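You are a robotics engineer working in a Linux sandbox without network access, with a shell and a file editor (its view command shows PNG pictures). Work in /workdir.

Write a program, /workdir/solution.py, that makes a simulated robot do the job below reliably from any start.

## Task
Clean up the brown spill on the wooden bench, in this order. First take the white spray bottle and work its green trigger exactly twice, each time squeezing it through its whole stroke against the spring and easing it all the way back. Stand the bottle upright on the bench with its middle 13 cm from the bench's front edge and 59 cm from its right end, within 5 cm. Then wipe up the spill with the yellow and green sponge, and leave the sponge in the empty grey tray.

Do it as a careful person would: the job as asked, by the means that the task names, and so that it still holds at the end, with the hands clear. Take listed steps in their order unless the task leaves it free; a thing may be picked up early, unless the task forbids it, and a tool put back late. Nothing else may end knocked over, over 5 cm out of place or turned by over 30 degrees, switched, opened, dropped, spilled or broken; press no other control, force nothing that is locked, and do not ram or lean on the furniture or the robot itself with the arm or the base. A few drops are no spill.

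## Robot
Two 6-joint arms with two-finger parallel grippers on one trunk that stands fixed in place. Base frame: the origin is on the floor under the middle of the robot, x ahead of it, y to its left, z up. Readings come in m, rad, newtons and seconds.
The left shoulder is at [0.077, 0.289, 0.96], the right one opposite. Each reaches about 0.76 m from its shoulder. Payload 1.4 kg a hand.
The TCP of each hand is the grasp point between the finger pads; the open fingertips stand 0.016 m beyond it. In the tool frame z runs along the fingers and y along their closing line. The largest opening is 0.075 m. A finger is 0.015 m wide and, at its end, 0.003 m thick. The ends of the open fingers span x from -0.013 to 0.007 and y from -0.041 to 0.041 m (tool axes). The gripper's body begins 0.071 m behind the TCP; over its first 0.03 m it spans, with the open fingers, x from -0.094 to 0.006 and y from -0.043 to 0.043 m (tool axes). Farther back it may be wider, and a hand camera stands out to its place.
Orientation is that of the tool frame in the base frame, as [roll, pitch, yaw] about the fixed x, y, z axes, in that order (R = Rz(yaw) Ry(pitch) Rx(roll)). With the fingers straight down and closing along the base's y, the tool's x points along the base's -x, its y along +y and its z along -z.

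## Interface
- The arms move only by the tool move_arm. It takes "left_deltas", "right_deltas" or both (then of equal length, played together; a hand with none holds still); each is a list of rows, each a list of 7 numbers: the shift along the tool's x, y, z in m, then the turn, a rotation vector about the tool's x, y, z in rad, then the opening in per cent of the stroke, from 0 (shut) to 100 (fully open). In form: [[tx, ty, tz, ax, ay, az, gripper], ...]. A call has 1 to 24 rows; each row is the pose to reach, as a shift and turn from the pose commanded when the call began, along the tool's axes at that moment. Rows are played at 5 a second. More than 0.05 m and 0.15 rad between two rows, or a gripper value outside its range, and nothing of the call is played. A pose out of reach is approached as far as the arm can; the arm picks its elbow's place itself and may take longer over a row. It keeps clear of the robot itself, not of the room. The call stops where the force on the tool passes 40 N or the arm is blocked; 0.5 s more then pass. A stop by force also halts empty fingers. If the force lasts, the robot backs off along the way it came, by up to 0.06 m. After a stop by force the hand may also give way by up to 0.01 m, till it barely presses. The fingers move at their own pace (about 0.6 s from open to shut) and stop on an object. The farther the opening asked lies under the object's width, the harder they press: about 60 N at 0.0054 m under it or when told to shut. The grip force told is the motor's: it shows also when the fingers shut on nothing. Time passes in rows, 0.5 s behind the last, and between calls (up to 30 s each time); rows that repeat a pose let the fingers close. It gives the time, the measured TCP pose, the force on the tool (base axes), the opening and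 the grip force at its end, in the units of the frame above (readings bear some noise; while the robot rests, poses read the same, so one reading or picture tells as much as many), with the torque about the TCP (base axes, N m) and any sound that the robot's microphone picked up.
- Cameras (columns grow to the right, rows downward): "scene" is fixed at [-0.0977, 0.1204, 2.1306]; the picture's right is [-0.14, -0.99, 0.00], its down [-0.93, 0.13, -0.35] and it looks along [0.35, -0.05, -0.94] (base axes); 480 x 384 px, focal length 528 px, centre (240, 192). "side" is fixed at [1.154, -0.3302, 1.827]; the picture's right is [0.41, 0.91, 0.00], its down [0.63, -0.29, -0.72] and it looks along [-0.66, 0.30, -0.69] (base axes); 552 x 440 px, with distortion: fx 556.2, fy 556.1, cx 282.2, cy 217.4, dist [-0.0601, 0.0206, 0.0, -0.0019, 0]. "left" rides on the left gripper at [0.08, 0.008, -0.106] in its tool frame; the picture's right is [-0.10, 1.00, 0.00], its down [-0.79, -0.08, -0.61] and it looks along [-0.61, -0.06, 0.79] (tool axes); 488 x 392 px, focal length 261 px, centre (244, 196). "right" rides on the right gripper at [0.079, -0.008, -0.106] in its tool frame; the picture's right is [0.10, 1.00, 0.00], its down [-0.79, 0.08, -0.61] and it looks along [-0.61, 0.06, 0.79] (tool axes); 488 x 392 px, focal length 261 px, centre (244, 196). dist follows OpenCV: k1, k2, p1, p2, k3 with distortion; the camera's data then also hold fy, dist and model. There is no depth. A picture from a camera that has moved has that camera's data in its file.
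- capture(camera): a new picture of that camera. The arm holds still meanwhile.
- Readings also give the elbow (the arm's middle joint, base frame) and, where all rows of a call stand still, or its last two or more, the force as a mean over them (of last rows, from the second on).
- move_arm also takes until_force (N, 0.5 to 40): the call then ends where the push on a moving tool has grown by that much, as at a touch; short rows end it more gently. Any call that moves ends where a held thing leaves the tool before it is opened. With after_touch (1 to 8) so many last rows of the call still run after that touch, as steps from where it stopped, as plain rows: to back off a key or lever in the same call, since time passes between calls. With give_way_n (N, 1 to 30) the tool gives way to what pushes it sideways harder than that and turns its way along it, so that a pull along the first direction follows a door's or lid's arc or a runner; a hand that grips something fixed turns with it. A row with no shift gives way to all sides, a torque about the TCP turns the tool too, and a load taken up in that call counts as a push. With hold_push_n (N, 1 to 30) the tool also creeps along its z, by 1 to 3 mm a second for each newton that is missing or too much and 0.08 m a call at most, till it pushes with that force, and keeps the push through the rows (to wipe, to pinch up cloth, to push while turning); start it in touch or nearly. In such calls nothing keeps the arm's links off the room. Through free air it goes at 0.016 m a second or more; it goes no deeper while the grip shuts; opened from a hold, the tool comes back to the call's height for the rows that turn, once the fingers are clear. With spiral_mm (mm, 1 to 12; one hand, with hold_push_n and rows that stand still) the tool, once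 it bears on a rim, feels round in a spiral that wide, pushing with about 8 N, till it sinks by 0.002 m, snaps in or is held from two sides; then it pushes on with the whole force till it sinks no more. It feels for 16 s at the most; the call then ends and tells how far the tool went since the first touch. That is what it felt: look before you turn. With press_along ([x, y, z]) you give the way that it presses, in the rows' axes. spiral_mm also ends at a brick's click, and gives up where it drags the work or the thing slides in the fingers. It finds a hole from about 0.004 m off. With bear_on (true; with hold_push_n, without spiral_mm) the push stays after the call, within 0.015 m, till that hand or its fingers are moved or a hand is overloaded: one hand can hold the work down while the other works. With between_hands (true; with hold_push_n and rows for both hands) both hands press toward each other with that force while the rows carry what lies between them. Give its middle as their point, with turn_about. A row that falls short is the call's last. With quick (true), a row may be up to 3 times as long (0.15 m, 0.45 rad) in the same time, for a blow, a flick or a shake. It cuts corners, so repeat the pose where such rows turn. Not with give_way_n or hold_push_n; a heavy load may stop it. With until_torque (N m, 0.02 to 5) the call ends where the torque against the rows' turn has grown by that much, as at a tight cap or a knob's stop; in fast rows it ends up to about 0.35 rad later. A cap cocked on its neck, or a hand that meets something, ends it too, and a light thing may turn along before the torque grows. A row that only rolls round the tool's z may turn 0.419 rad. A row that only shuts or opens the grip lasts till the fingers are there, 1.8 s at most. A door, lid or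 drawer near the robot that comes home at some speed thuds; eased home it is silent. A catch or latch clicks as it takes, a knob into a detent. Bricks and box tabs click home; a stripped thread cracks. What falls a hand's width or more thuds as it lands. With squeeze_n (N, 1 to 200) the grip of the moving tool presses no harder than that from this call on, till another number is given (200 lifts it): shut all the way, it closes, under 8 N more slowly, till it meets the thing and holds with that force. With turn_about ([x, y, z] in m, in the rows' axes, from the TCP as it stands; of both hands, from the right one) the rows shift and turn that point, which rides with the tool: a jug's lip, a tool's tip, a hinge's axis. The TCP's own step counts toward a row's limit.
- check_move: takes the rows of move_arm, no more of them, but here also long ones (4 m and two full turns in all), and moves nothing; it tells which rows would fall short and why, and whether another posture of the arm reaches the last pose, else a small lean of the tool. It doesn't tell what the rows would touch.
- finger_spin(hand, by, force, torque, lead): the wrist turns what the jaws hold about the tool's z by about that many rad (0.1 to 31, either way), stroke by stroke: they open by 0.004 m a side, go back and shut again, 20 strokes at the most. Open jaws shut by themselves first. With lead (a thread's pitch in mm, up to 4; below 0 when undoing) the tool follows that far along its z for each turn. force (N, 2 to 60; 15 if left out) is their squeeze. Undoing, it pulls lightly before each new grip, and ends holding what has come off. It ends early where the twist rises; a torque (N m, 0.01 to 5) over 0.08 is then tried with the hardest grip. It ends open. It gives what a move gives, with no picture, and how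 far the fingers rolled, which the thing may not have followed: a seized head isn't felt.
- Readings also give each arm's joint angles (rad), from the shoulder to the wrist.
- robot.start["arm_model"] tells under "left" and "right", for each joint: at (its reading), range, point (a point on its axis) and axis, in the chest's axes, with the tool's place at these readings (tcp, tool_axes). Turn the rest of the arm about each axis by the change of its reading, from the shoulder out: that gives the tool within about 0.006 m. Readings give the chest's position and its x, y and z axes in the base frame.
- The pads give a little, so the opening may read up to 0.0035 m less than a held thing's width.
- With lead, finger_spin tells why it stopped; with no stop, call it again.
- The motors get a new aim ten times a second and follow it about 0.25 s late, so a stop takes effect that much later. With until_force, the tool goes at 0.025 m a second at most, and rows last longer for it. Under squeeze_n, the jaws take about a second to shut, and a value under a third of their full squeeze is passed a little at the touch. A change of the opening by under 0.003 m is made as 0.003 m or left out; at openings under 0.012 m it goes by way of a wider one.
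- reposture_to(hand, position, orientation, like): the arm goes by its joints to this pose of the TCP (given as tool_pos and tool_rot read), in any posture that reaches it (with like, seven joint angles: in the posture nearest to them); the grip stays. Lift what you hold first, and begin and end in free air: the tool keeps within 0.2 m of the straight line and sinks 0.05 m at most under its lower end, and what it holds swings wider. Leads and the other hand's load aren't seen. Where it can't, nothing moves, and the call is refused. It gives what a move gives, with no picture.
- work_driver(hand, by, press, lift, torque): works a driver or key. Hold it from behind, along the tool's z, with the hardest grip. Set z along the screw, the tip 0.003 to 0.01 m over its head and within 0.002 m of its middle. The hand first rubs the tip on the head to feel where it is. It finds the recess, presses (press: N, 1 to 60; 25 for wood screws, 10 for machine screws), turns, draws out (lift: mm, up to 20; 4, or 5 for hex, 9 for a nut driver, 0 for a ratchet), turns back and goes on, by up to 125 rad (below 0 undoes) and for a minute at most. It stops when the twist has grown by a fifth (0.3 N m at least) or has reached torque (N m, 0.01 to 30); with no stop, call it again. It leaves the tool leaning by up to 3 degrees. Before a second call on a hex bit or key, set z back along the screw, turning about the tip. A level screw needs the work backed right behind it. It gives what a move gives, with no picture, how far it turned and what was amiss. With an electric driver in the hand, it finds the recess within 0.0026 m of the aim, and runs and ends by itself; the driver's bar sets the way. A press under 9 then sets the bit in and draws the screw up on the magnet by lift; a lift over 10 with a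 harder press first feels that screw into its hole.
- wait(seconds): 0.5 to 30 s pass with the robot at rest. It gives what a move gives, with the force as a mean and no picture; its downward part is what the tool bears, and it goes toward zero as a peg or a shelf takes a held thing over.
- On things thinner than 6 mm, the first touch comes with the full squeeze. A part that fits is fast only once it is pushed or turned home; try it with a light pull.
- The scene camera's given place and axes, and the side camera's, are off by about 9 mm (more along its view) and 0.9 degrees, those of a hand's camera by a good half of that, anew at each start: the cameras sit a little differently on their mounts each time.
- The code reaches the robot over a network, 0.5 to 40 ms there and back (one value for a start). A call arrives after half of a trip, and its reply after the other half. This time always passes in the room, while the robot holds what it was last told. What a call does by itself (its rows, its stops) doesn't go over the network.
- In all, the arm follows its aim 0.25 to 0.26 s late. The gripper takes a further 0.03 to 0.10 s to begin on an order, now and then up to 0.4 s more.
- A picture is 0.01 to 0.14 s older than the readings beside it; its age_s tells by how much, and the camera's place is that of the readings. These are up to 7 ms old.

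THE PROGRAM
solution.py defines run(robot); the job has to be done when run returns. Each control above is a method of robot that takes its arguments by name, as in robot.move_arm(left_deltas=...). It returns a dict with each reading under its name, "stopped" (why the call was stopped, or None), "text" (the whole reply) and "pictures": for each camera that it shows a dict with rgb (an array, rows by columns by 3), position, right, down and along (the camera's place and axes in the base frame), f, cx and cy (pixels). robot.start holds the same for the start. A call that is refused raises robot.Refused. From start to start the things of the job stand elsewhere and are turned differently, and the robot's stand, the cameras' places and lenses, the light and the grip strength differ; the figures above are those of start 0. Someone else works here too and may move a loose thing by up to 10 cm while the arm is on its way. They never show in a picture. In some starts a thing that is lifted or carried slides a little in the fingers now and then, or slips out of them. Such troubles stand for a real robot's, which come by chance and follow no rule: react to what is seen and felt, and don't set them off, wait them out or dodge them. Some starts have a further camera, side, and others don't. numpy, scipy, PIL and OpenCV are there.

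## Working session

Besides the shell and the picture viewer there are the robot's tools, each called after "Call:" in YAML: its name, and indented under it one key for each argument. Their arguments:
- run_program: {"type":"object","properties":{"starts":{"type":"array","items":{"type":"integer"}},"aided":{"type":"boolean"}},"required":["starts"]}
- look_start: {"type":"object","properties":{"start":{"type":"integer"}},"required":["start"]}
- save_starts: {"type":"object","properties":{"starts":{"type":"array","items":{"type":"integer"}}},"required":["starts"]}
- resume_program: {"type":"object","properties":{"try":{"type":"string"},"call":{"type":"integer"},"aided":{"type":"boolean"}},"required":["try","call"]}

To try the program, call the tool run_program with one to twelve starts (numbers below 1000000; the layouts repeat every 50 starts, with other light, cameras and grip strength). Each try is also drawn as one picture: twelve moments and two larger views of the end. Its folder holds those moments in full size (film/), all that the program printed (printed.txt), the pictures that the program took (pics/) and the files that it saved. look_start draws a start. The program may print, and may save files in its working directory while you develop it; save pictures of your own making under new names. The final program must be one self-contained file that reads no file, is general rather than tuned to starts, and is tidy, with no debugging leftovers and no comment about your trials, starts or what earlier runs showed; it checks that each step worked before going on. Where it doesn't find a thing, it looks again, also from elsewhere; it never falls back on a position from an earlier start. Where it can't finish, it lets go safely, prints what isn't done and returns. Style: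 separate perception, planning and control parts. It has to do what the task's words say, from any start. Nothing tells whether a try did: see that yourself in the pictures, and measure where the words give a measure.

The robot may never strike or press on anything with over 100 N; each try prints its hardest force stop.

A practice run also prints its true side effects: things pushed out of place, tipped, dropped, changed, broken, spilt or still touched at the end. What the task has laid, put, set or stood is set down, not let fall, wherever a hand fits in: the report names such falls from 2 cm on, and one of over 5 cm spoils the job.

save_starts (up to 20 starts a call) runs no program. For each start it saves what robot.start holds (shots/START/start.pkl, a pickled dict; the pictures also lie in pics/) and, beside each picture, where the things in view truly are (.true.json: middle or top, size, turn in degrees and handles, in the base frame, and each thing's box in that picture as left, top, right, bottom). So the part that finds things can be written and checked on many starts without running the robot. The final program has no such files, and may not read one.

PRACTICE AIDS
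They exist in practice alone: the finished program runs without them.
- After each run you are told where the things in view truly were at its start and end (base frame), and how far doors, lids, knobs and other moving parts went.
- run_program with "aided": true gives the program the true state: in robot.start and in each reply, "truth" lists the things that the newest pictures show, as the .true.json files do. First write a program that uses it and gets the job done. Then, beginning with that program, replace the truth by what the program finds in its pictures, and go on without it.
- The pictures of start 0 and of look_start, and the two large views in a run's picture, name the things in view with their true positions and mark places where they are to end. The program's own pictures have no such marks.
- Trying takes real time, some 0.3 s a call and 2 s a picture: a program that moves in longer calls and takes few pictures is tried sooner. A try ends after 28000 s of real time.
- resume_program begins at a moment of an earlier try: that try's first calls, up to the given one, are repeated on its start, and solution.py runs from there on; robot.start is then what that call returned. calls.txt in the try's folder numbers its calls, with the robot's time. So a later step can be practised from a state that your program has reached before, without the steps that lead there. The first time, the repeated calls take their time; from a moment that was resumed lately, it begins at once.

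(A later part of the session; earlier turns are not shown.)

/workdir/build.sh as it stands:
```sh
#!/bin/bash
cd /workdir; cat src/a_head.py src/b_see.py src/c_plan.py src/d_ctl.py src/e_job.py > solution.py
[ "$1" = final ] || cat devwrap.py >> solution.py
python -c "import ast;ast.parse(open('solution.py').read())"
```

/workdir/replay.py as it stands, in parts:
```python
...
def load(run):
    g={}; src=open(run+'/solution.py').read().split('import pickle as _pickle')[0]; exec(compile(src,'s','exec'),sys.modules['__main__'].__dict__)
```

Call:
run_program:
  starts: [223,229,230,231,232,233,234,235,236,237,238,239]

```text
start 223: the program ran to its end; ended at 291 s after 148 calls; force stops 0; side effects: none; picture: runs/048_start223/film.png
truly, at the start (base frame, m): spray bottle trigger middle [0.41, -0.185, 0.945], turned to -0.0 degrees (shut 0.0, open 20.0); spray bottle middle [0.406, -0.149, 0.855], turned 96.0 degrees; bench front strip top [0.45, 0.05, 0.72], turned -90.0 degrees; sponge middle [0.451, 0.133, 0.736]; fittings tray middle [0.42, 0.297, 0.742], turned -2.0 degrees
truly, at the end (base frame, m): spray bottle trigger middle [0.471, -0.254, 0.945], turned to -0.0 degrees (shut 0.0, open 20.0); spray bottle middle [0.435, -0.247, 0.855], turned 170.0 degrees; bench front strip top [0.45, 0.05, 0.72], turned -90.0 degrees; sponge middle [0.415, 0.298, 0.74]; fittings tray middle [0.413, 0.297, 0.742], turned -2.0 degrees
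truly, parts that move: spray bottle trigger turns from 0 (shut) to 20 (open) degrees: -0 at the start, -0 to 20 on the way, -0 at the end; screwdriver reverse button slides from 0 (shut) to 3 (open) mm: -0 at the start, -0 to -0 on the way, -0 at the end; screwdriver forward button slides from 0 (shut) to 3 (open) mm: -0 at the start, -0 to -0 on the way, -0 at the end; screwdriver bit holder turns from 0 (shut) to 360 (open) degrees: 0 at the start, 0 to 0 on the way, 0 at the end
The job is done.

start 229: the program ran to its end; ended at 329 s after 172 calls; force stops 0; side effects: none; picture: runs/048_start229/film.png
truly, at the start (base frame, m): spray bottle trigger middle [0.581, -0.05, 0.945], turned to -0.0 degrees (shut 0.0, open 20.0); spray bottle middle [0.617, -0.057, 0.855], turned -12.0 degrees; bench front strip top [0.55, 0.1, 0.72], turned -90.0 degrees; sponge middle [0.482, 0.192, 0.736]; fittings tray middle [0.521, 0.382, 0.742], turned 142.0 degrees
truly, at the end (base frame, m): spray bottle trigger middle [0.576, -0.202, 0.945], turned to -0.0 degrees (shut 0.0, open 20.0); spray bottle middle [0.54, -0.208, 0.855], turned -169.0 degrees; bench front strip top [0.55, 0.1, 0.72], turned -90.0 degrees; sponge middle [0.519, 0.387, 0.74]; fittings tray middle [0.518, 0.383, 0.742], turned 142.0 degrees
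truly, parts that move: spray bottle trigger turns from 0 (shut) to 20 (open) degrees: -0 at the start, -0 to 20 on the way, -0 at the end; screwdriver reverse button slides from 0 (shut) to 3 (open) mm: -0 at the start, -0 to -0 on the way, -0 at the end; screwdriver forward button slides from 0 (shut) to 3 (open) mm: -0 at the start, -0 to -0 on the way, -0 at the end; screwdriver bit holder turns from 0 (shut) to 360 (open) degrees: 0 at the start, 0 to 0 on the way, 0 at the end
The job is done.

start 230: the program ran to its end; ended at 293 s after 149 calls; force stops 0; side effects: none; picture: runs/048_start230/film.png
truly, at the start (base frame, m): spray bottle trigger middle [0.517, -0.167, 0.945], turned to -0.0 degrees (shut 0.0, open 20.0); spray bottle middle [0.513, -0.131, 0.855], turned 96.0 degrees; bench front strip top [0.5, 0.05, 0.72], turned -90.0 degrees; sponge middle [0.415, 0.147, 0.736]; fittings tray middle [0.443, 0.378, 0.742], turned 54.0 degrees
truly, at the end (base frame, m): spray bottle trigger middle [0.522, -0.255, 0.945], turned to -0.0 degrees (shut 0.0, open 20.0); spray bottle middle [0.485, -0.255, 0.855], turned -180.0 degrees; bench front strip top [0.5, 0.05, 0.72], turned -90.0 degrees; sponge middle [0.443, 0.377, 0.74]; fittings tray middle [0.443, 0.378, 0.742], turned 54.0 degrees
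truly, parts that move: spray bottle trigger turns from 0 (shut) to 20 (open) degrees: -0 at the start, -0 to 20 on the way, -0 at the end; screwdriver reverse button slides from 0 (shut) to 3 (open) mm: -0 at the start, -0 to -0 on the way, -0 at the end; screwdriver forward button slides from 0 (shut) to 3 (open) mm: -0 at the start, -0 to -0 on the way, -0 at the end; screwdriver bit holder turns from 0 (shut) to 360 (open) degrees: 0 at the start, 0 to 0 on the way, 0 at the end
The job is done.

start 231: the program ran to its end; ended at 326 s after 169 calls; force stops 0; side effects: none; picture: runs/048_start231/film.png
truly, at the start (base frame, m): spray bottle trigger middle [0.461, -0.121, 0.945], turned to -0.0 degrees (shut 0.0, open 20.0); spray bottle middle [0.487, -0.096, 0.855], turned 44.0 degrees; bench front strip top [0.5, 0.1, 0.72], turned -90.0 degrees; sponge middle [0.419, 0.3, 0.736]; fittings tray middle [0.573, 0.37, 0.742], turned 145.0 degrees
truly, at the end (base frame, m): spray bottle trigger middle [0.524, -0.208, 0.945], turned to -0.0 degrees (shut 0.0, open 20.0); spray bottle middle [0.488, -0.208, 0.855], turned -180.0 degrees; bench front strip top [0.5, 0.1, 0.72], turned -90.0 degrees; sponge middle [0.575, 0.375, 0.74]; fittings tray middle [0.573, 0.37, 0.742], turned 145.0 degrees
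truly, parts that move: spray bottle trigger turns from 0 (shut) to 20 (open) degrees: -0 at the start, -0 to 20 on the way, -0 at the end; screwdriver reverse button slides from 0 (shut) to 3 (open) mm: -0 at the start, -0 to -0 on the way, -0 at the end; screwdriver forward button slides from 0 (shut) to 3 (open) mm: -0 at the start, -0 to -0 on the way, -0 at the end; screwdriver bit holder turns from 0 (shut) to 360 (open) degrees: 0 at the start, 0 to 0 on the way, 0 at the end
The job is done.

start 232: the program ran to its end; ended at 320 s after 166 calls; force stops 0; side effects: none; picture: runs/048_start232/film.png
truly, at the start (base frame, m): spray bottle trigger middle [0.456, -0.186, 0.945], turned to -0.0 degrees (shut 0.0, open 20.0); spray bottle middle [0.492, -0.184, 0.855], turned 3.0 degrees; bench front strip top [0.45, 0.0, 0.72], turned -90.0 degrees; sponge middle [0.512, 0.09, 0.736]; fittings tray middle [0.419, 0.304, 0.742], turned 158.0 degrees
truly, at the end (base frame, m): spray bottle trigger middle [0.47, -0.315, 0.945], turned to -0.0 degrees (shut 0.0, open 20.0); spray bottle middle [0.435, -0.303, 0.855], turned 160.0 degrees; bench front strip top [0.45, 0.0, 0.72], turned -90.0 degrees; sponge middle [0.422, 0.313, 0.74]; fittings tray middle [0.419, 0.304, 0.742], turned 158.0 degrees
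truly, parts that move: spray bottle trigger turns from 0 (shut) to 20 (open) degrees: -0 at the start, -0 to 20 on the way, -0 at the end; screwdriver reverse button slides from 0 (shut) to 3 (open) mm: -0 at the start, -0 to -0 on the way, -0 at the end; screwdriver forward button slides from 0 (shut) to 3 (open) mm: -0 at the start, -0 to -0 on the way, -0 at the end; screwdriver bit holder turns from 0 (shut) to 360 (open) degrees: 0 at the start, 0 to 0 on the way, 0 at the end
The job is done.

start 233: the program ran to its end; ended at 323 s after 169 calls; force stops 0; side effects: none; picture: runs/048_start233/film.png
truly, at the start (base frame, m): spray bottle trigger middle [0.482, -0.214, 0.945], turned to -0.0 degrees (shut 0.0, open 20.0); spray bottle middle [0.517, -0.202, 0.855], turned 20.0 degrees; bench front strip top [0.45, 0.0, 0.72], turned -90.0 degrees; sponge middle [0.489, 0.067, 0.736]; fittings tray middle [0.44, 0.261, 0.742], turned 71.0 degrees
truly, at the end (base frame, m): spray bottle trigger middle [0.477, -0.318, 0.945], turned to -0.0 degrees (shut 0.0, open 20.0); spray bottle middle [0.442, -0.306, 0.855], turned 161.0 degrees; bench front strip top [0.45, 0.0, 0.72], turned -90.0 degrees; sponge middle [0.448, 0.261, 0.74]; fittings tray middle [0.44, 0.261, 0.742], turned 71.0 degrees
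truly, parts that move: spray bottle trigger turns from 0 (shut) to 20 (open) degrees: -0 at the start, -0 to 20 on the way, -0 at the end; screwdriver reverse button slides from 0 (shut) to 3 (open) mm: -0 at the start, -0 to -0 on the way, -0 at the end; screwdriver forward button slides from 0 (shut) to 3 (open) mm: -0 at the start, -0 to -0 on the way, -0 at the end; screwdriver bit holder turns from 0 (shut) to 360 (open) degrees: 0 at the start, 0 to 0 on the way, 0 at the end
The job is done.

start 234: the program ran to its end; ended at 278 s after 150 calls; force stops 0; side effects: none; picture: runs/048_start234/film.png
truly, at the start (base frame, m): spray bottle trigger middle [0.529, -0.148, 0.945], turned to -0.0 degrees (shut 0.0, open 20.0); spray bottle middle [0.558, -0.171, 0.855], turned -38.0 degrees; bench front strip top [0.5, 0.05, 0.72], turned -90.0 degrees; sponge middle [0.459, 0.137, 0.736]; fittings tray middle [0.454, 0.331, 0.742], turned -73.0 degrees
truly, at the end (base frame, m): spray bottle trigger middle [0.518, -0.246, 0.945], turned to -0.0 degrees (shut 0.0, open 20.0); spray bottle middle [0.482, -0.253, 0.855], turned -170.0 degrees; bench front strip top [0.5, 0.05, 0.72], turned -90.0 degrees; sponge middle [0.455, 0.331, 0.74]; fittings tray middle [0.454, 0.331, 0.742], turned -73.0 degrees
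truly, parts that move: spray bottle trigger turns from 0 (shut) to 20 (open) degrees: -0 at the start, -0 to 20 on the way, -0 at the end; screwdriver reverse button slides from 0 (shut) to 3 (open) mm: -0 at the start, -0 to -0 on the way, -0 at the end; screwdriver forward button slides from 0 (shut) to 3 (open) mm: -0 at the start, -0 to -0 on the way, -0 at the end; screwdriver bit holder turns from 0 (shut) to 360 (open) degrees: 0 at the start, 0 to 0 on the way, 0 at the end
The job is done.

start 235: the program ran to its end; ended at 289 s after 154 calls; force stops 0; side effects: none; picture: runs/048_start235/film.png
truly, at the start (base frame, m): spray bottle trigger middle [0.431, -0.124, 0.945], turned to -0.0 degrees (shut 0.0, open 20.0); spray bottle middle [0.463, -0.143, 0.855], turned -31.0 degrees; bench front strip top [0.5, 0.05, 0.72], turned -90.0 degrees; sponge middle [0.427, 0.169, 0.736]; fittings tray middle [0.57, 0.413, 0.742], turned 15.0 degrees
truly, at the end (base frame, m): spray bottle trigger middle [0.521, -0.268, 0.945], turned to -0.0 degrees (shut 0.0, open 20.0); spray bottle middle [0.485, -0.262, 0.855], turned 171.0 degrees; bench front strip top [0.5, 0.05, 0.72], turned -90.0 degrees; sponge middle [0.561, 0.411, 0.74]; fittings tray middle [0.561, 0.411, 0.742], turned 15.0 degrees
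truly, parts that move: spray bottle trigger turns from 0 (shut) to 20 (open) degrees: -0 at the start, -0 to 20 on the way, -0 at the end; screwdriver reverse button slides from 0 (shut) to 3 (open) mm: -0 at the start, -0 to -0 on the way, -0 at the end; screwdriver forward button slides from 0 (shut) to 3 (open) mm: -0 at the start, -0 to -0 on the way, -0 at the end; screwdriver bit holder turns from 0 (shut) to 360 (open) degrees: 0 at the start, 0 to 0 on the way, 0 at the end
The job is done.

start 236: the program ran to its end; ended at 317 s after 175 calls; force stops 0; side effects: none; picture: runs/048_start236/film.png
truly, at the start (base frame, m): spray bottle trigger middle [0.545, -0.195, 0.945], turned to -0.0 degrees (shut 0.0, open 20.0); spray bottle middle [0.508, -0.201, 0.855], turned -171.0 degrees; bench front strip top [0.5, 0.0, 0.72], turned -90.0 degrees; sponge middle [0.458, 0.097, 0.736]; fittings tray middle [0.512, 0.261, 0.742], turned 167.0 degrees
truly, at the end (base frame, m): spray bottle trigger middle [0.522, -0.322, 0.945], turned to -0.0 degrees (shut 0.0, open 20.0); spray bottle middle [0.488, -0.31, 0.855], turned 160.0 degrees; bench front strip top [0.5, 0.0, 0.72], turned -90.0 degrees; sponge middle [0.499, 0.267, 0.74]; fittings tray middle [0.497, 0.264, 0.742], turned 168.0 degrees
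truly, parts that move: spray bottle trigger turns from 0 (shut) to 20 (open) degrees: -0 at the start, -0 to 20 on the way, -0 at the end; screwdriver reverse button slides from 0 (shut) to 3 (open) mm: -0 at the start, -0 to -0 on the way, -0 at the end; screwdriver forward button slides from 0 (shut) to 3 (open) mm: -0 at the start, -0 to -0 on the way, -0 at the end; screwdriver bit holder turns from 0 (shut) to 360 (open) degrees: 0 at the start, 0 to 0 on the way, 0 at the end
   #STOP 32
Setback: stopped in row 6 (right hand): the held thing left the tool.
   #STOP 84
Setback: stopped in row 13 (right hand): the held thing left the tool.
The job is done.

start 237: the program ran to its end; ended at 296 s after 150 calls; force stops 0; side effects: none; picture: runs/048_start237/film.png
truly, at the start (base frame, m): spray bottle trigger middle [0.442, -0.129, 0.945], turned to -0.0 degrees (shut 0.0, open 20.0); spray bottle middle [0.467, -0.102, 0.855], turned 47.0 degrees; bench front strip top [0.5, 0.1, 0.72], turned -90.0 degrees; sponge middle [0.499, 0.195, 0.736]; fittings tray middle [0.545, 0.397, 0.742], turned 35.0 degrees
truly, at the end (base frame, m): spray bottle trigger middle [0.529, -0.199, 0.945], turned to -0.0 degrees (shut 0.0, open 20.0); spray bottle middle [0.493, -0.206, 0.855], turned -170.0 degrees; bench front strip top [0.5, 0.1, 0.72], turned -90.0 degrees; sponge middle [0.546, 0.393, 0.74]; fittings tray middle [0.545, 0.397, 0.742], turned 35.0 degrees
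truly, parts that move: spray bottle trigger turns from 0 (shut) to 20 (open) degrees: -0 at the start, -0 to 20 on the way, -0 at the end; screwdriver reverse button slides from 0 (shut) to 3 (open) mm: -0 at the start, -0 to -0 on the way, -0 at the end; screwdriver forward button slides from 0 (shut) to 3 (open) mm: -0 at the start, -0 to -0 on the way, -0 at the end; screwdriver bit holder turns from 0 (shut) to 360 (open) degrees: 0 at the start, 0 to 0 on the way, 0 at the end
The job is done.

start 238: the program ran to its end; ended at 289 s after 153 calls; force stops 0; side effects: none; picture: runs/048_start238/film.png
truly, at the start (base frame, m): spray bottle trigger middle [0.545, -0.235, 0.945], turned to -0.0 degrees (shut 0.0, open 20.0); spray bottle middle [0.532, -0.2, 0.855], turned 111.0 degrees; bench front strip top [0.45, 0.05, 0.72], turned -90.0 degrees; sponge middle [0.449, 0.151, 0.736]; fittings tray middle [0.42, 0.286, 0.742], turned -90.0 degrees
truly, at the end (base frame, m): spray bottle trigger middle [0.473, -0.268, 0.945], turned to -0.0 degrees (shut 0.0, open 20.0); spray bottle middle [0.439, -0.255, 0.855], turned 160.0 degrees; bench front strip top [0.45, 0.05, 0.72], turned -90.0 degrees; sponge middle [0.427, 0.286, 0.74]; fittings tray middle [0.42, 0.286, 0.742], turned -90.0 degrees
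truly, parts that move: spray bottle trigger turns from 0 (shut) to 20 (open) degrees: -0 at the start, -0 to 20 on the way, -0 at the end; screwdriver reverse button slides from 0 (shut) to 3 (open) mm: -0 at the start, -0 to -0 on the way, -0 at the end; screwdriver forward button slides from 0 (shut) to 3 (open) mm: -0 at the start, -0 to -0 on the way, -0 at the end; screwdriver bit holder turns from 0 (shut) to 360 (open) degrees: 0 at the start, 0 to 0 on the way, 0 at the end
The job is done.

start 239: the program ran to its end; ended at 283 s after 148 calls; force stops 0; side effects: none; picture: runs/048_start239/film.png
truly, at the start (base frame, m): spray bottle trigger middle [0.436, -0.122, 0.945], turned to -0.0 degrees (shut 0.0, open 20.0); spray bottle middle [0.458, -0.151, 0.855], turned -52.0 degrees; bench front strip top [0.5, 0.05, 0.72], turned -90.0 degrees; sponge middle [0.483, 0.123, 0.736]; fittings tray middle [0.553, 0.294, 0.742], turned 7.0 degrees
truly, at the end (base frame, m): spray bottle trigger middle [0.534, -0.257, 0.945], turned to -0.0 degrees (shut 0.0, open 20.0); spray bottle middle [0.498, -0.257, 0.855], turned -180.0 degrees; bench front strip top [0.5, 0.05, 0.72], turned -90.0 degrees; sponge middle [0.545, 0.292, 0.74]; fittings tray middle [0.545, 0.294, 0.742], turned 6.0 degrees
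truly, parts that move: spray bottle trigger turns from 0 (shut) to 20 (open) degrees: -0 at the start, -0 to 20 on the way, -0 at the end; screwdriver reverse button slides from 0 (shut) to 3 (open) mm: -0 at the start, -0 to -0 on the way, -0 at the end; screwdriver forward button slides from 0 (shut) to 3 (open) mm: -0 at the start, -0 to -0 on the way, -0 at the end; screwdriver bit holder turns from 0 (shut) to 360 (open) degrees: 0 at the start, 0 to 0 on the way, 0 at the end
The job is done.
```

```bash
cd /workdir && cat > t60.py <<'E'
import pickle,glob,numpy as np
H=[]
for d in sorted(glob.glob('runs/04[568]_start*')+glob.glob('runs/03[678]_start*')):
    try: log=pickle.load(open(d+'/log.pkl','rb'))
    except Exception as e: continue
    base=None
    for i,(n,k,r) in enumerate(log):
        if n!='move_arm' or 'right_deltas' not in k: continue
        rows=np.array(k['right_deltas']); w=r['right_gripper_width']
        if rows[-1,6]>0: base=None; continue
        if base is None: base=r['right_tool_pos'][2]; continue
        if len(rows)>=24 and not r['stopped']:
            H.append((r['right_tool_pos'][2]-base,d[5:],i,len(rows),w))
h=np.array([x[0] for x in H]); print(len(h),np.percentile(h,[0,5,10,25,50,75,95,100]).round(4))
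print(np.histogram(h,bins=np.arange(-0.006,0.032,0.002)))
E
python t60.py; grep -l "held thing left" runs/0{3,4}*/printed.txt | wc -l; grep -h "held thing left" runs/0{32,35,36,37,38,45,46,48}*/printed.txt | sort | uniq -c
```

```text
296 [-0.004  -0.0012  0.0001  0.0018  0.0035  0.0116  0.0205  0.0244]
(array([ 1,  6, 17, 57, 77, 32, 21,  6,  7,  5,  6, 15, 24, 14,  7,  1,  0,
        0]), array([-0.006, -0.004, -0.002,  0.   ,  0.002,  0.004,  0.006,  0.008,
        0.01 ,  0.012,  0.014,  0.016,  0.018,  0.02 ,  0.022,  0.024,
        0.026,  0.028,  0.03 ]))
14
      1 Setback: stopped in row 10 (right hand): the held thing left the tool.
      1 Setback: stopped in row 13 (right hand): the held thing left the tool.
      1 Setback: stopped in row 14 (right hand): the held thing left the tool.
      1 Setback: stopped in row 15 (right hand): the held thing left the tool.
      1 Setback: stopped in row 20 (right hand): the held thing left the tool.
      1 Setback: stopped in row 24 (right hand): the held thing left the tool.
      8 Setback: stopped in row 6 (right hand): the held thing left the tool.
      1 Setback: stopped in row 7 (left hand): the held thing left the tool.
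      2 Setback: stopped in row 8 (left hand): the held thing left the tool.
```

View /workdir/runs/046_start227/film.png

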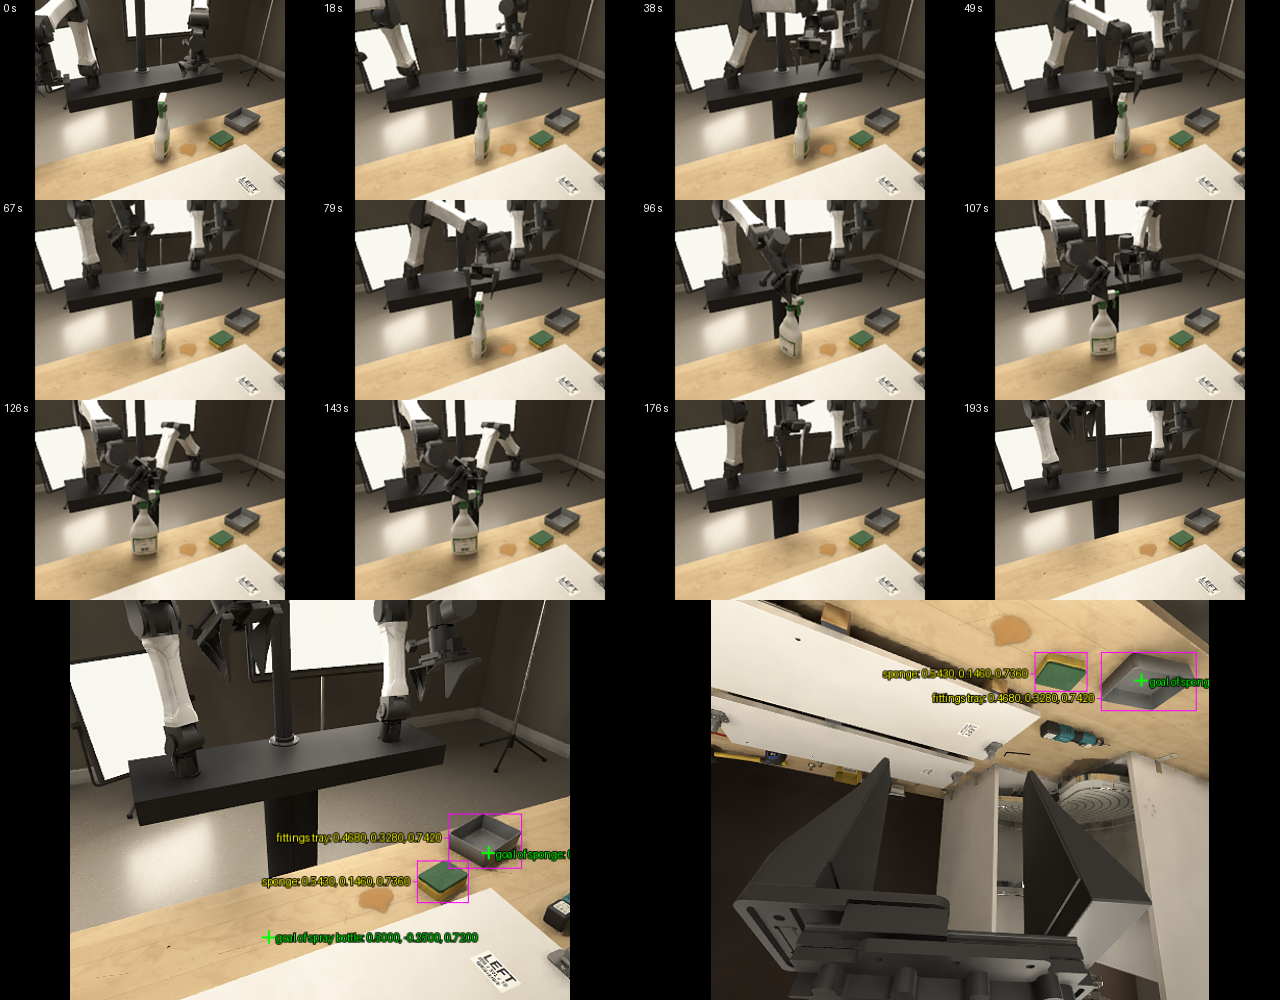

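```bash
cd /workdir && cp -r src src_048 && ./build.sh final && python lint.py; wc -l solution.py; awk 'length>100' solution.py | wc -l; grep -n -i -E "pickle|open\(|truth|debug|start [0-9]|trial|earlier run" solution.py; cat src/b_see.py | sed -n 1,330p
```

```text
unused def run 1850
unused arg far_to_near _eye
1867 solution.py
0
714:    trials = Rotation.from_rotvec(rad(list(itertools.product(np.arange(-9, 10, 1.5), repeat=3))))
715:    misfit = np.abs(trials.as_matrix() @ normals.T).min(1)
717:    swing = trials[np.argmax(votes * np.exp(-np.square(trials.magnitude() / rad(20))))].as_matrix()
813:        """Fit the joints' offsets to all turns that have been seen between reading and truth."""
# ======================================================================================
# Perception
# ======================================================================================

# ---- Pictures ----


def ramp(values, low, high):
    return np.clip((values - low) / (high - low), 0, 1).astype(np.float32)


def blur(image, sigma):
    return cv2.GaussianBlur(image, (0, 0), sigma)


def close_gaps(mask):
    return cv2.morphologyEx(mask, cv2.MORPH_CLOSE, np.ones((5, 5), np.uint8))


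def blobs(mask, least_area):
    """The connected patches of a mask as arrays of (column, row), the largest first."""
    _, labels, stats, _ = cv2.connectedComponentsWithStats(mask.astype(np.uint8))
    areas = stats[:, cv2.CC_STAT_AREA]
    keep = [i for i in np.argsort(-areas) if i > 0 and areas[i] >= least_area]
    return [np.argwhere(labels == i)[:, ::-1] for i in keep]


def fill_hull(image, pixels, value):
    corners = np.round(np.clip(pixels, -20000, 20000) * 16).astype(np.int32)
    cv2.fillConvexPoly(image, cv2.convexHull(corners), value, cv2.LINE_8, 4)


def camera_pose(picture):
    axes = np.column_stack([picture["right"], picture["down"], picture["along"]])
    return Pose(np.array(picture["position"], float), Rotation.from_matrix(axes).as_matrix())


def true_colours(rgb, gains):
    """Without the camera's cast; overexposed wood gets back the red that its warmth suggests."""
    red, green, blue = cv2.split(np.float32(rgb) * np.float32(gains))
    warmth = (green + 8) / (blue + 8)
    share = ramp(np.float32(rgb[..., 0]), 240, 252) * ramp(warmth, 1.75, 1.55)
    return cv2.merge([red + share * np.maximum(green * np.sqrt(warmth) - red, 0), green, blue])


class View:
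    """A picture with the pose of its camera, whose axes are right, down and along."""

    def __init__(self, picture, pose, gains=1.0):
        self.rgb = true_colours(np.asarray(picture["rgb"]), gains)
        self.pose = pose
        self.focal = float(picture["f"])
        self.centre = np.array([picture["cx"], picture["cy"]]) - 0.5
        self.clear = np.ones(self.rgb.shape[:2], np.float32)

    def project(self, points):
        local = (np.asarray(points) - self.pose.p) @ self.pose.R
        return local[..., :2] / np.maximum(local[..., 2:], 0.01) * self.focal + self.centre

    def ray(self, pixel):
        return self.pose.R @ np.append((pixel - self.centre) / self.focal, 1.0)

    def at_height(self, pixel, z):
        """Where this pixel's ray meets a level plane, or None."""
        ray = self.ray(pixel)
        reach = (z - self.pose.p[2]) / ray[2]
        return self.pose.p + reach * ray if 0.03 < reach < 1.0 else None

    def pixels_per_metre(self, point):
        return self.focal / max((point - self.pose.p) @ self.pose.R[:, 2], 0.03)

    def hide(self, corners):
        """Disregard what lies behind a convex body."""
        fill_hull(self.clear, self.project(corners), 0.0)

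    def hide_beyond(self, point, direction):
        """Disregard what is seen past an edge that has the bench on its right."""
        normal = np.cross(direction, point - self.pose.p) @ self.pose.R
        rows, columns = np.indices(self.clear.shape)
        offset = normal[2] * self.focal - normal[:2] @ self.centre
        self.clear *= normal[0] * columns + normal[1] * rows + offset < 0

    @cached_property
    def chroma(self):
        """log(red / green) and log(green / blue): colour without brightness."""
        red, green, blue = cv2.split(np.log(blur(self.rgb, 0.7) + 8))
        return red - green, green - blue

    @cached_property
    def warmth(self):
        return self.chroma[0] + self.chroma[1]

    @cached_property
    def brightness(self):
        """Relative to the bench's wood."""
        level = blur(self.rgb[..., 1], 0.7)
        wood = level[(self.warmth > 0.22) & (self.warmth < 0.5) & (level > 70)]
        return level / (np.median(wood) if len(wood) > 500 else 170.0)

    @cached_property
    def green(self):
        """The share of each pixel that is green: at a rim, relative to the green beside it."""
        red, green, blue = cv2.split(blur(self.rgb, 0.5))
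        sure = (green - np.maximum(red, blue)) / (green + 20) > 0.14
        excess = green - (red + blue) / 2
        beside = cv2.dilate(excess * sure, np.ones((5, 5), np.uint8))
        rim = ramp(excess / np.maximum(beside, 1), 0.2, 0.8) * (beside > 0)
        return np.maximum(rim, cv2.erode(np.uint8(sure), np.ones((3, 3), np.uint8)))

    @cached_property
    def yellow(self):
        redder, less_blue = self.chroma
        return ramp(less_blue - redder, 0.30, 0.50) * ramp(redder, -0.2, -0.1)

    @cached_property
    def foam(self):
        """Either of the sponge's colours; its green pales where it is seen at a slant."""
        red, green, blue = cv2.split(blur(self.rgb, 1.5))
        pale_green = ramp((green - np.maximum(red, blue)) / (green + 20), 0.05, 0.09)
        return close_gaps(np.maximum.reduce([self.green, pale_green, self.yellow]))

    @cached_property
    def white(self):
        return ramp(np.abs(self.chroma).sum(0), 0.26, 0.18) * ramp(self.brightness, 0.3, 0.45)

    @cached_property
    def grey(self):
        return ramp(np.abs(self.chroma).sum(0), 0.24, 0.15) * ramp(self.brightness, 1.2, 1.0)


class TopView:
    """A level patch seen from straight above: rows run along its x, columns along its y."""

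    def __init__(self, view, centre, half_size, cell=0.002, heading=0.0):
        self.cell = cell
        x, y = np.meshgrid(*(np.arange(-half, half, cell) for half in half_size), indexing="ij")
        self.points = Pose.upright(centre, heading).apply(np.dstack([x, y, 0 * x]))
        self.pixels = view.project(self.points).astype(np.float32)
        self.seen = self.sample(view.clear) > 0.99

    def sample(self, image):
        return cv2.remap(image, self.pixels, None, cv2.INTER_LINEAR)

    def places(self, cells):
        return self.points[cells[:, 1], cells[:, 0]]

    def mean_beside(self, values, rows, columns):
        """For each cell, the mean in a box at these offsets from it; NaN if mostly unseen."""
        reach = np.abs([rows, columns]).max()
        box = np.zeros((2 * reach + 1,) * 2, np.float32)
        box[reach + rows[0]:reach + rows[1], reach + columns[0]:reach + columns[1]] = 1
        total, count = (cv2.filter2D(np.float32(image), -1, box, borderType=cv2.BORDER_CONSTANT)
                        for image in (values * self.seen, self.seen))
        return np.where(count > 0.45 * box.sum(), total / np.maximum(count, 1), np.nan)


# ---- Shapes: convex parts that are coloured, or plain and only hide what is behind them ----


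@dataclass
class Part:
    corners: np.ndarray
    coloured: bool

    def far_to_near(self, _eye):
        return [self]


@dataclass
class Split:
    """Two groups of parts with a plane between them, which settles which hides the other."""

    normal: tuple
    offset: float
    behind: object
    ahead: object

    def far_to_near(self, eye):
        order = (self.behind, self.ahead)
        far, near = order if eye @ self.normal > self.offset else order[::-1]
        return far.far_to_near(eye) + near.far_to_near(eye)


@dataclass
class Shape:
    parts: object
    centre: tuple
    radius: float


def slab(profile, width, coloured):
    """A profile in x and z, drawn out along y."""
    corners = [(x, y, z) for x, z in profile for y in (-width / 2, width / 2)]
    return Part(np.array(corners), coloured)


def rounded(length, width, radius, z):
    """The outline of a level rectangle with round corners."""
    angles = np.repeat(np.arange(4) * np.pi / 2, 5) + np.tile(np.linspace(0, np.pi / 2, 5), 4)
    quarters = np.repeat([(1, 1), (-1, 1), (-1, -1), (1, -1)], 5, axis=0)
    outline = quarters * (length / 2 - radius, width / 2 - radius)
    outline += radius * np.column_stack([np.cos(angles), np.sin(angles)])
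    return np.column_stack([outline, np.full(len(outline), z)])


def block(length, width, radius, bottom, top, coloured):
    return Part(np.vstack([rounded(length, width, radius, z) for z in (bottom, top)]), coloured)


def cylinder(radius, bottom, top, coloured):
    return block(2 * radius, 2 * radius, radius, bottom, top, coloured)


def bottle_shape():
    """The bottle from its shoulder up, green parts coloured. Origin: its foot; x: the nozzle."""
    x_axis, z_axis = (1, 0, 0), (0, 0, 1)
    shoulder = np.vstack([rounded(0.07, 0.04, 0.02, 0.14), rounded(0.03, 0.03, 0.015, 0.18)])
    neck = Split(z_axis, 0.18, Part(shoulder, False), cylinder(0.0155, 0.18, 0.2056, False))
    cap = Split(z_axis, 0.2235, cylinder(0.0163, 0.2056, 0.2235, True),
                cylinder(0.010, 0.2235, 0.237, True))
    trigger = Split(
        z_axis, 0.22,
        slab([(0.0408, 0.22), (0.0478, 0.22), (0.044, 0.1997), (0.0398, 0.1997)], 0.012, True),
        slab([(0.040, 0.246), (0.0334, 0.244), (0.0408, 0.22), (0.0478, 0.22)], 0.012, True))
    under_head = Split(x_axis, 0.03, Split(z_axis, 0.2056, neck, cap), trigger)
    head = slab([(-0.018, 0.235), (0.005, 0.236), (0.046, 0.2476), (0.046, 0.27), (-0.018, 0.27)],
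                0.025, False)
    tail = slab([(-0.018, 0.235), (-0.018, 0.27), (-0.026, 0.268), (-0.033, 0.26),
                 (-0.044, 0.228), (-0.039, 0.224)], 0.025, False)
    nozzle = slab([(0.046, 0.251), (0.059, 0.251), (0.059, 0.266), (0.046, 0.266)], 0.015, True)
    middle = Split((-0.28, 0, 1), 0.2346, under_head, head)
    parts = Split(x_axis, 0.046, Split(x_axis, -0.018, tail, middle), nozzle)
    return Shape(parts, (0.012, 0, 0.228), 0.075)


BOTTLE = bottle_shape()
BOTTLE_MIDDLE = np.array([0.005, 0.0, 0.135])
COLLAR = np.array([0.0, 0.0, 0.216])
SPONGE_SIZE = np.array([0.09, 0.06, 0.032])
SPONGE = Shape(block(0.09, 0.06, 0.008, 0.0, 0.032, True), (0, 0, 0.016), 0.085)
TRAY_SIZE = np.array([0.15, 0.11, 0.045])
TRAY = Shape(Part(np.vstack([rounded(0.136, 0.096, 0.008, 0.0), rounded(0.15, 0.11, 0.008, 0.042),
                             rounded(0.15, 0.11, 0.008, 0.045)]), True), (0, 0, 0.022), 0.135)


# ---- Fitting a shape to a colour mask ----


class Fitter:
    """Compares a shape with a mask, in a square cut-out around a place."""

    FINE = 3

    def __init__(self, view, mask, shape, place, size=110):
        self.view, self.shape = view, shape
        span = 2 * shape.radius * view.pixels_per_metre(place)
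        self.size = int(min(size, span))
        self.zoom = self.size / span
        self.corner = view.project(place) - span / 2
        self.metres_per_cell = 2 * shape.radius / self.size
        self.mask = self.cut(mask)
        self.clear = (self.cut(view.clear) > 0.99).astype(np.float32)

    def cut(self, image):
        shift = -self.corner * self.zoom
        matrix = np.array([[self.zoom, 0, shift[0]], [0, self.zoom, shift[1]]])
        return cv2.warpAffine(blur(image, 0.35 / self.zoom), matrix, (self.size, self.size))

    def draw(self, pose, coloured=True):
        canvas = np.zeros((self.size * self.FINE,) * 2, np.uint8)
        for part in self.shape.parts.far_to_near(pose.inverse().apply(self.view.pose.p)):
            cells = (self.view.project(pose.apply(part.corners)) - self.corner) * self.zoom
            fill_hull(canvas, (cells + 0.5) * self.FINE - 0.5, 255 * (part.coloured == coloured))
        small = cv2.resize(canvas, (self.size, self.size), interpolation=cv2.INTER_AREA)
        return small * self.clear / 255

    def refine(self, guess, spread, blurs):
        """The best pose near the guess; spread is its uncertainty (3 shifts, 3 turns)."""
        pivot = guess.apply(self.shape.centre)

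        def moved(change):
            swing = turn(change[3:])
            return Pose(pivot + change[:3] + swing @ (guess.p - pivot), swing @ guess.R)

        steps = self.metres_per_cell * np.repeat([0.7, 1.5 / self.shape.radius], 3)
        prior = 1 / np.square(spread)
        change = np.zeros(6)
        for sigma in blurs:
            def drawn(offset):
                return blur(self.draw(moved(change + offset)), sigma).ravel()

            error = blur(self.mask * self.clear, sigma).ravel() - drawn(0)
            slopes = np.array([(drawn(e) - drawn(-e)) / (2 * e.sum()) for e in np.diag(steps)])
            weighted = slopes * 0.2 * sigma / (1 + (error / 0.3) ** 2)
            change += np.linalg.solve(weighted @ slopes.T + np.diag(prior),
                                      weighted @ error - prior * change)
        return moved(change)

    def judge(self, pose):
        drawn = self.draw(pose)
        rim = cv2.dilate(drawn, np.ones((7, 7), np.uint8)) * self.clear
        shared = np.minimum(drawn, self.mask).sum()
        overlap = shared / max(np.maximum(drawn, self.mask * rim).sum(), 1.0)
        return Sighting(pose, overlap, (2 * shared - drawn.sum()) * self.metres_per_cell ** 2)

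    def best_fit(self, guesses, spread, blurs):
        return best_of(self.judge(self.refine(guess, spread, blurs)) for guess in guesses)


@dataclass
class Sighting:
    pose: Pose
    overlap: float      # of shape and mask, 0 to 1
    evidence: float     # area that agrees less area that does not, in square metres


def best_of(sightings):
    return max(filter(None, sightings), key=lambda found: found.overlap, default=None)


COARSE_TO_FINE = (6, 6, 4, 4, 3, 2, 2, 1.5, 1, 1)
ROUGH = (0.03, 0.03, 0.015, rad(4), rad(4), rad(25))
NEAR = (0.012, 0.012, 0.008, rad(4), rad(4), rad(8))
FLAT = (0.012, 0.012, 0.004, rad(1), rad(1), rad(8))
LEANING = (0.03, 0.03, 0.015, rad(20), rad(20), rad(25))


def is_standing_bottle(fitter, pose):
    """Whether a fit of the green parts is upright and has white where the bottle is white."""
    plain = fitter.draw(pose, coloured=False)
```

```bash
cd /workdir && sed -n 330,645p src/b_see.py
```

```text
    plain = fitter.draw(pose, coloured=False)
    return pose.lean < rad(15) and (plain * fitter.cut(fitter.view.white)).sum() > 0.6 * plain.sum()


def track_bottle(view, guess, spread=NEAR):
    """The bottle near where it is expected, or None."""
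    fitter = Fitter(view, view.green, BOTTLE, guess.apply(BOTTLE.centre), size=140)
    found = fitter.best_fit([guess], spread, (10, 8) + COARSE_TO_FINE + (1,))
    good = found.overlap > 0.6 and found.evidence > 0.6e-4
    return found if good and is_standing_bottle(fitter, found.pose) else None


def catch_bottle(view, guess):
    """The bottle within some centimetres of where it is expected, or None."""
    collar, guesses = guess.apply(COLLAR), [guess]
    for blob in blobs(view.green * view.clear > 0.5, 30)[:4]:
        ray = view.ray(blob.mean(0))
        shift = view.pose.p + ray / norm(ray) * norm(collar - view.pose.p) - collar
        if norm(shift) < 0.06:
            guesses.append(guess.shifted(shift))
    return best_of(track_bottle(view, pose, ROUGH) for pose in guesses)


def find_bottle(view):
    """The standing bottle anywhere in the picture, or None."""
    sightings = []
    for blob in blobs(view.green * view.clear > 0.5, 15)[:10]:
        collar = view.at_height(blob.mean(0), BENCH_Z + COLLAR[2])
        if collar is None or len(blob) > (0.06 * view.pixels_per_metre(collar)) ** 2:
            continue
        fitter = Fitter(view, view.green, BOTTLE, collar, size=64)
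        target = blur(fitter.mask * fitter.clear, 2)
        guesses = [Pose.upright(on_bench(collar), rad(h)) for h in range(0, 360, 15)]
        guesses.sort(key=lambda pose: np.square(target - blur(fitter.draw(pose), 2)).sum())
        for guess in guesses[:5]:
            found = fitter.best_fit([guess], ROUGH, (4, 3, 2, 2, 1.5, 1, 1))
            if found.overlap > 0.5 and is_standing_bottle(fitter, found.pose):
                sightings.append(found)
    if not sightings:
        return None
    best = track_bottle(view, max(sightings, key=lambda found: found.evidence).pose)
    return best if best and best.evidence > 3.5e-4 else None


def fit_flat_thing(view, mask, shape, places):
    """The best fit of a thing that lies on the bench at one of these places, or None."""
    def rough_fit(place):
        fitter = Fitter(view, mask, shape, on_bench(place, shape.centre[2]), size=70)
        guesses = [Pose.upright(on_bench(place), heading) for heading in rad([-60, 0, 60])]
        found = fitter.best_fit(guesses, ROUGH, (5, 5, 4, 3, 2, 2, 1))
        return found if found.evidence > 0.2 * shape.radius ** 2 else None

    rough = best_of(map(rough_fit, places))
    if rough is None:
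        return None
    guesses = [Pose.upright(on_bench(rough.pose.p), rough.pose.heading + swing)
               for swing in rad([0, 90])]
    fitter = Fitter(view, mask, shape, guesses[0].apply(shape.centre))
    return fitter.best_fit(guesses, ROUGH, COARSE_TO_FINE)


def fit_leaning_sponge(view, flat):
    """The best fit of a sponge with one edge up on the tray's rim, where a flat fit has it."""
    middle = view.at_height(view.project(flat.apply(SPONGE.centre)), BENCH_Z + 0.04)
    if middle is None:
        return None
    leans = rad([(0, 30, 0), (0, -30, 0), (30, 0, 0), (-30, 0, 0)])
    guesses = [Pose.upright(middle, flat.heading + swing) @ Pose(ORIGIN.p, turn(lean))
               for swing, lean in itertools.product(rad([0, 90]), leans)]
    return Fitter(view, view.foam, SPONGE, middle).best_fit(
        [guess.backed(SPONGE.centre[2]) for guess in guesses], LEANING, COARSE_TO_FINE)


def mostly_in_picture(view, shape, pose):
    pixels = view.project(pose.apply(shape.parts.corners))
    return np.all((pixels >= 0) & (pixels < view.clear.shape[::-1]), axis=1).mean() > 0.7


def hide_near_walls(view, tray):
    """Disregard the walls between the camera and the tray's inside, but not foam before them."""
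    eye = tray.inverse().apply(view.pose.p)
    corners = TRAY.parts.corners * (1, 1, 1.15)
    foam = view.clear * (view.foam > 0.5)
    for axis, half in enumerate(TRAY_SIZE[:2] / 2):
        if abs(eye[axis]) > half:
            view.hide(tray.apply(corners[corners[:, axis] * np.sign(eye[axis]) > half - 0.016]))
    view.clear = np.maximum(view.clear, foam)


def tray_mask(view, front_x):
    """What is grey; the sponge is disregarded, and so is the floor, which is grey as well."""
    view.clear *= cv2.dilate(view.foam, np.ones((9, 9), np.uint8)) < 0.5
    view.hide_beyond(on_bench((front_x + 0.015, 0)), (0, 1, 0))
    return close_gaps(view.grey)


def find_sponge(view, front_x, tray):
    """The sponge on the bench, in the tray or on its rim, or None."""
    hide_near_walls(view, tray)
    places = []
    for blob in blobs(view.foam * view.clear > 0.5, 150)[:6]:
        place = view.at_height(blob.mean(0), BENCH_Z + SPONGE_SIZE[2] / 2)
        if place is not None and -0.03 < place[0] - front_x < 0.36:
            if 0.002 < len(blob) / view.pixels_per_metre(place) ** 2 < 0.016:
                places.append(place)
    found = fit_flat_thing(view, view.foam, SPONGE, places)
    if found is None:
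        return None
    if found.overlap < 0.97 and norm((found.pose.p - tray.p)[:2]) < 0.09:
        found = best_of([found, fit_leaning_sponge(view, found.pose)])
    plausible = found.overlap > 0.8 and -0.035 < found.pose.p[2] - BENCH_Z < 0.065
    return found if plausible and mostly_in_picture(view, SPONGE, found.pose) else None


def find_tray(view, front_x):
    """The tray, empty or with the sponge in it, or None."""
    top = TopView(view, (front_x + 0.16, 0.1, BENCH_Z + 0.025), (0.2, 0.7), cell=0.005)
    grey = top.sample(view.grey + 0.5 * view.foam) * top.seen * (top.points[..., 0] > front_x)
    contrast = blur(grey, 6) - blur(grey, 18)
    peaks = (contrast == cv2.dilate(contrast, np.ones((15, 15), np.uint8))) & (contrast > 0.25)
    peaks &= top.points[..., 0] < front_x + 0.3
    places = top.points[peaks][np.argsort(-contrast[peaks])][:5]
    found = fit_flat_thing(view, tray_mask(view, front_x), TRAY, places)
    if found is None or found.overlap < 0.88 or not mostly_in_picture(view, TRAY, found.pose):
        return None
    return found if abs(found.pose.p[2] - BENCH_Z) < 0.035 and found.pose.lean < rad(12) else None


def track_flat_thing(view, mask, shape, guess):
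    """A thing near where it is expected to lie, or None."""
    fitter = Fitter(view, mask, shape, guess.apply(shape.centre))
    found = fitter.best_fit([guess], FLAT, COARSE_TO_FINE)
    distance, angle = found.pose.gap(guess)
    return found if found.overlap > 0.85 and distance < 0.03 and angle < rad(12) else None


def track_sponge(view, guess, tray):
    hide_near_walls(view, tray)
    return track_flat_thing(view, view.foam, SPONGE, guess)


def sponge_clings(view, tool, tray):
    """Whether the sponge hangs at the fingers of a hand that has just risen from it."""
    hide_near_walls(view, tray)
    guesses = [Pose.upright(tool.p - drop * UP, heading_of(tool.R[:, 2])) for drop in (0.04, 0.08)]
    fitter = Fitter(view, view.foam, SPONGE, tool.p - 0.04 * UP)
    found = fitter.best_fit(guesses, LEANING, (8, 8) + COARSE_TO_FINE)
    return found.overlap > 0.8 and tool.p[2] - found.pose.apply(SPONGE.centre)[2] < 0.045


def track_tray(view, guess, front_x):
    return track_flat_thing(view, tray_mask(view, front_x), TRAY, guess)


def find_stain(view, centre, half_size):
    """The points of a patch of the bench that are browner than its wood, and the share seen."""
    top = TopView(view, on_bench(centre), half_size)
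    warmth, redder = top.sample(view.warmth), top.sample(view.chroma[0])
    colourful = cv2.dilate(view.foam, np.ones((7, 7), np.uint8))
    bare = top.seen & (top.sample(colourful) < 0.5) & (top.sample(view.brightness) > 0.55)
    wood = bare & (warmth > 0.18)
    if wood.sum() < 200:
        return [], 0.0
    brown = (bare & (warmth > np.percentile(warmth[wood], 35) + 0.17)
             & (redder > np.percentile(redder[wood], 35) + 0.06))
    return [top.places(blob) for blob in blobs(brown, 5)], float(top.seen.mean())


def find_spill(view, centre, half_size):
    """The points of the whole spill within a patch, or None."""
    patches, _ = find_stain(view, centre, half_size)
    return patches[0] if patches and len(patches[0]) > 300 else None


def find_corner(view, centre, half_size):
    """The front right corner of the bench within a patch, or None."""
    best, corner = 1.0, None
    for skew in rad(np.arange(-9, 10, 3)):
        top = TopView(view, on_bench(centre), half_size, heading=skew)
        level = top.sample(view.brightness)
        warm = top.seen & (top.sample(view.warmth) > 0.12)
        if warm.sum() < 500:
            return None
        wood = ramp(level / np.percentile(level[warm], 85), 0.55, 0.8) * warm
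        front = top.mean_beside(wood, (0, 5), (0, 25)) - top.mean_beside(wood, (-5, 0), (0, 25))
        end = top.mean_beside(wood, (0, 25), (0, 5)) - top.mean_beside(wood, (0, 25), (-5, 0))
        inside = top.mean_beside(wood, (0, 35), (0, 35))
        score = np.where((np.minimum(front, end) > 0.55) & (inside > 0.75), front + end, 0)
        if score.max() > best:
            best, corner = score.max(), top.points.reshape(-1, 3)[score.argmax()]
    return corner


# ---- The hand cameras, calibrated against their own fingers and the room's edges ----

FINGERTIP = np.array([0.0057, 0.0393, 0.016])
FINGER = np.array([(0.008, -0.002, 0.018), (0.008, 0.005, 0.018), (-0.004, -0.002, 0.018),
                   (0.007, 0.024, -0.04), (0.007, 0.028, -0.06), (0.007, -0.002, -0.06),
                   (-0.05, -0.002, -0.04), (-0.08, -0.002, -0.06)])
PALM = np.array([(x, y, z) for x in (0.008, -0.09) for y in (-0.07, 0.07) for z in (-0.057, -0.1)])


def finger_corners(opening):
    """The corners of both fingers in the tool frame."""
    finger = FINGER + (0, opening / 2, 0)
    return finger, finger * (1, -1, 1)


def find_fingertip(level, expected):
    """The end of a dark finger that comes from below, to a fraction of a pixel, or None."""
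    zoom = 4
    left, top = np.round(expected - (40, 32)).astype(int)
    window = cv2.resize(level[top:top + 76, left:left + 80], None, fx=zoom, fy=zoom)
    dark = np.percentile(window[-8 * zoom:], 12)
    fingers = [blob for blob in blobs(window < 1.45 * dark, 1000)
               if blob[:, 1].max() == len(window) - 1]
    if not fingers:
        return None
    core = np.zeros_like(window)
    core[fingers[0][:, 1], fingers[0][:, 0]] = 1
    column, row = fingers[0][0]
    if row < 6 * zoom:
        return None
    light = np.median(window[row - 5 * zoom:row - 3 * zoom, column])
    rows, columns = np.nonzero(cv2.dilate(core, np.ones((11, 11))) * (window < (dark + light) / 2))
    end = rows.min()
    width = np.count_nonzero(rows == end + 10 * zoom) / zoom
    if light < 1.7 * dark or not 9 < width < 21:
        return None
    middle = columns[rows < end + 4 * zoom].mean() + 0.5
    return np.array([left + middle / zoom, top + end / zoom]) - 0.5


def find_straight_edges(view):
    """For each straight edge, the normal of its plane through the camera, and its length."""
    grey = np.uint8(255 * np.sqrt(np.clip(view.rgb.mean(2) / 255, 0, 1)))
    lines = cv2.createLineSegmentDetector().detect(grey)[0]
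    clear = cv2.erode(view.clear, np.ones((9, 9), np.uint8))
    for first, last in [] if lines is None else lines.reshape(-1, 2, 2):
        column, row = ((first + last) / 2).astype(int)
        if norm(last - first) > 15 and clear[row, column]:
            normal = np.cross(view.ray(first), view.ray(last))
            yield normal / norm(normal), min(norm(last - first), 120)


def misalignment(view):
    """The small turn that squares a view with the room, and its weight (3 x 3), or None.

    The plane of an edge that runs along an axis of the room has its normal square to that axis.
    """
    edges = list(find_straight_edges(view))
    if len(edges) < 10:
        return None
    normals, lengths = (np.array(column) for column in zip(*edges))
    trials = Rotation.from_rotvec(rad(list(itertools.product(np.arange(-9, 10, 1.5), repeat=3))))
    misfit = np.abs(trials.as_matrix() @ normals.T).min(1)
    votes = np.exp(-np.square(misfit / rad(1.2))) @ lengths
    swing = trials[np.argmax(votes * np.exp(-np.square(trials.magnitude() / rad(20))))].as_matrix()
    for scale in rad([1.5, 1.2, 1.0, 0.8, 0.6, 0.6]):
        turned = normals @ swing.T
        axes = np.eye(3)[np.abs(turned).argmin(1)]
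        errors, slopes = (turned * axes).sum(1), np.cross(turned, axes)
        weighted = slopes.T * lengths / (1 + np.square(errors / scale)) ** 2
        support = weighted @ slopes
        swing = turn(-np.linalg.solve(support + np.eye(3), weighted @ errors)) @ swing
    if np.linalg.eigvalsh(support)[0] < 40:
        return None
    return turn_vector(swing), np.linalg.inv(np.eye(3) + 50 * np.linalg.inv(support))


class HandCamera:
    """Learns its true place on the hand and its colour cast."""

    LESSONS = 5

    def __init__(self, picture, tool):
        self.given_mount = self.mount = tool.inverse() @ camera_pose(picture)
        self.brightest = np.zeros(picture["rgb"].shape[:2], np.float32)
        self.greys = []
        self.gains = np.ones(3)

    def calibrate(self, picture):
        """Learn from the first pictures with open, empty fingers, and on until they are found."""
        if len(self.greys) < self.LESSONS or self.mount is self.given_mount:
            view = View(picture, self.given_mount)
            palm = view.rgb[-65:-10, 150:330].mean((0, 1))
            self.greys.append(palm / palm.mean())
            self.gains = 1 / np.mean(self.greys, axis=0)
            self.mount = self.find_mount(view) or self.given_mount

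    def find_mount(self, view):
        """Place the camera by the fingertips; over several pictures only the fingers stay dark."""
        self.brightest = np.maximum(self.brightest, view.rgb.max(2))
        tips = np.array([FINGERTIP, FINGERTIP * (1, -1, 1)])
        pixels = [find_fingertip(self.brightest, pixel) for pixel in view.project(tips)]
        if any(pixel is None for pixel in pixels):
            return None
        rays = [view.ray(pixel) / norm(view.ray(pixel)) for pixel in pixels]
        across = [np.eye(3) - np.outer(ray, ray) for ray in rays]
        place = np.linalg.solve(sum(across), sum(a @ tip for a, tip in zip(across, tips)))
        miss = norm(across[0] @ (tips[0] - place))
        plausible = miss < 0.0012 and norm(place - self.given_mount.p) < 0.025
        return Pose(place, self.given_mount.R) if plausible else None

    def view(self, picture, tool, opening):
        view = View(picture, tool @ self.mount, self.gains)
        for corners in (*finger_corners(opening), PALM):
            view.hide(tool.apply(corners))
        return view
```

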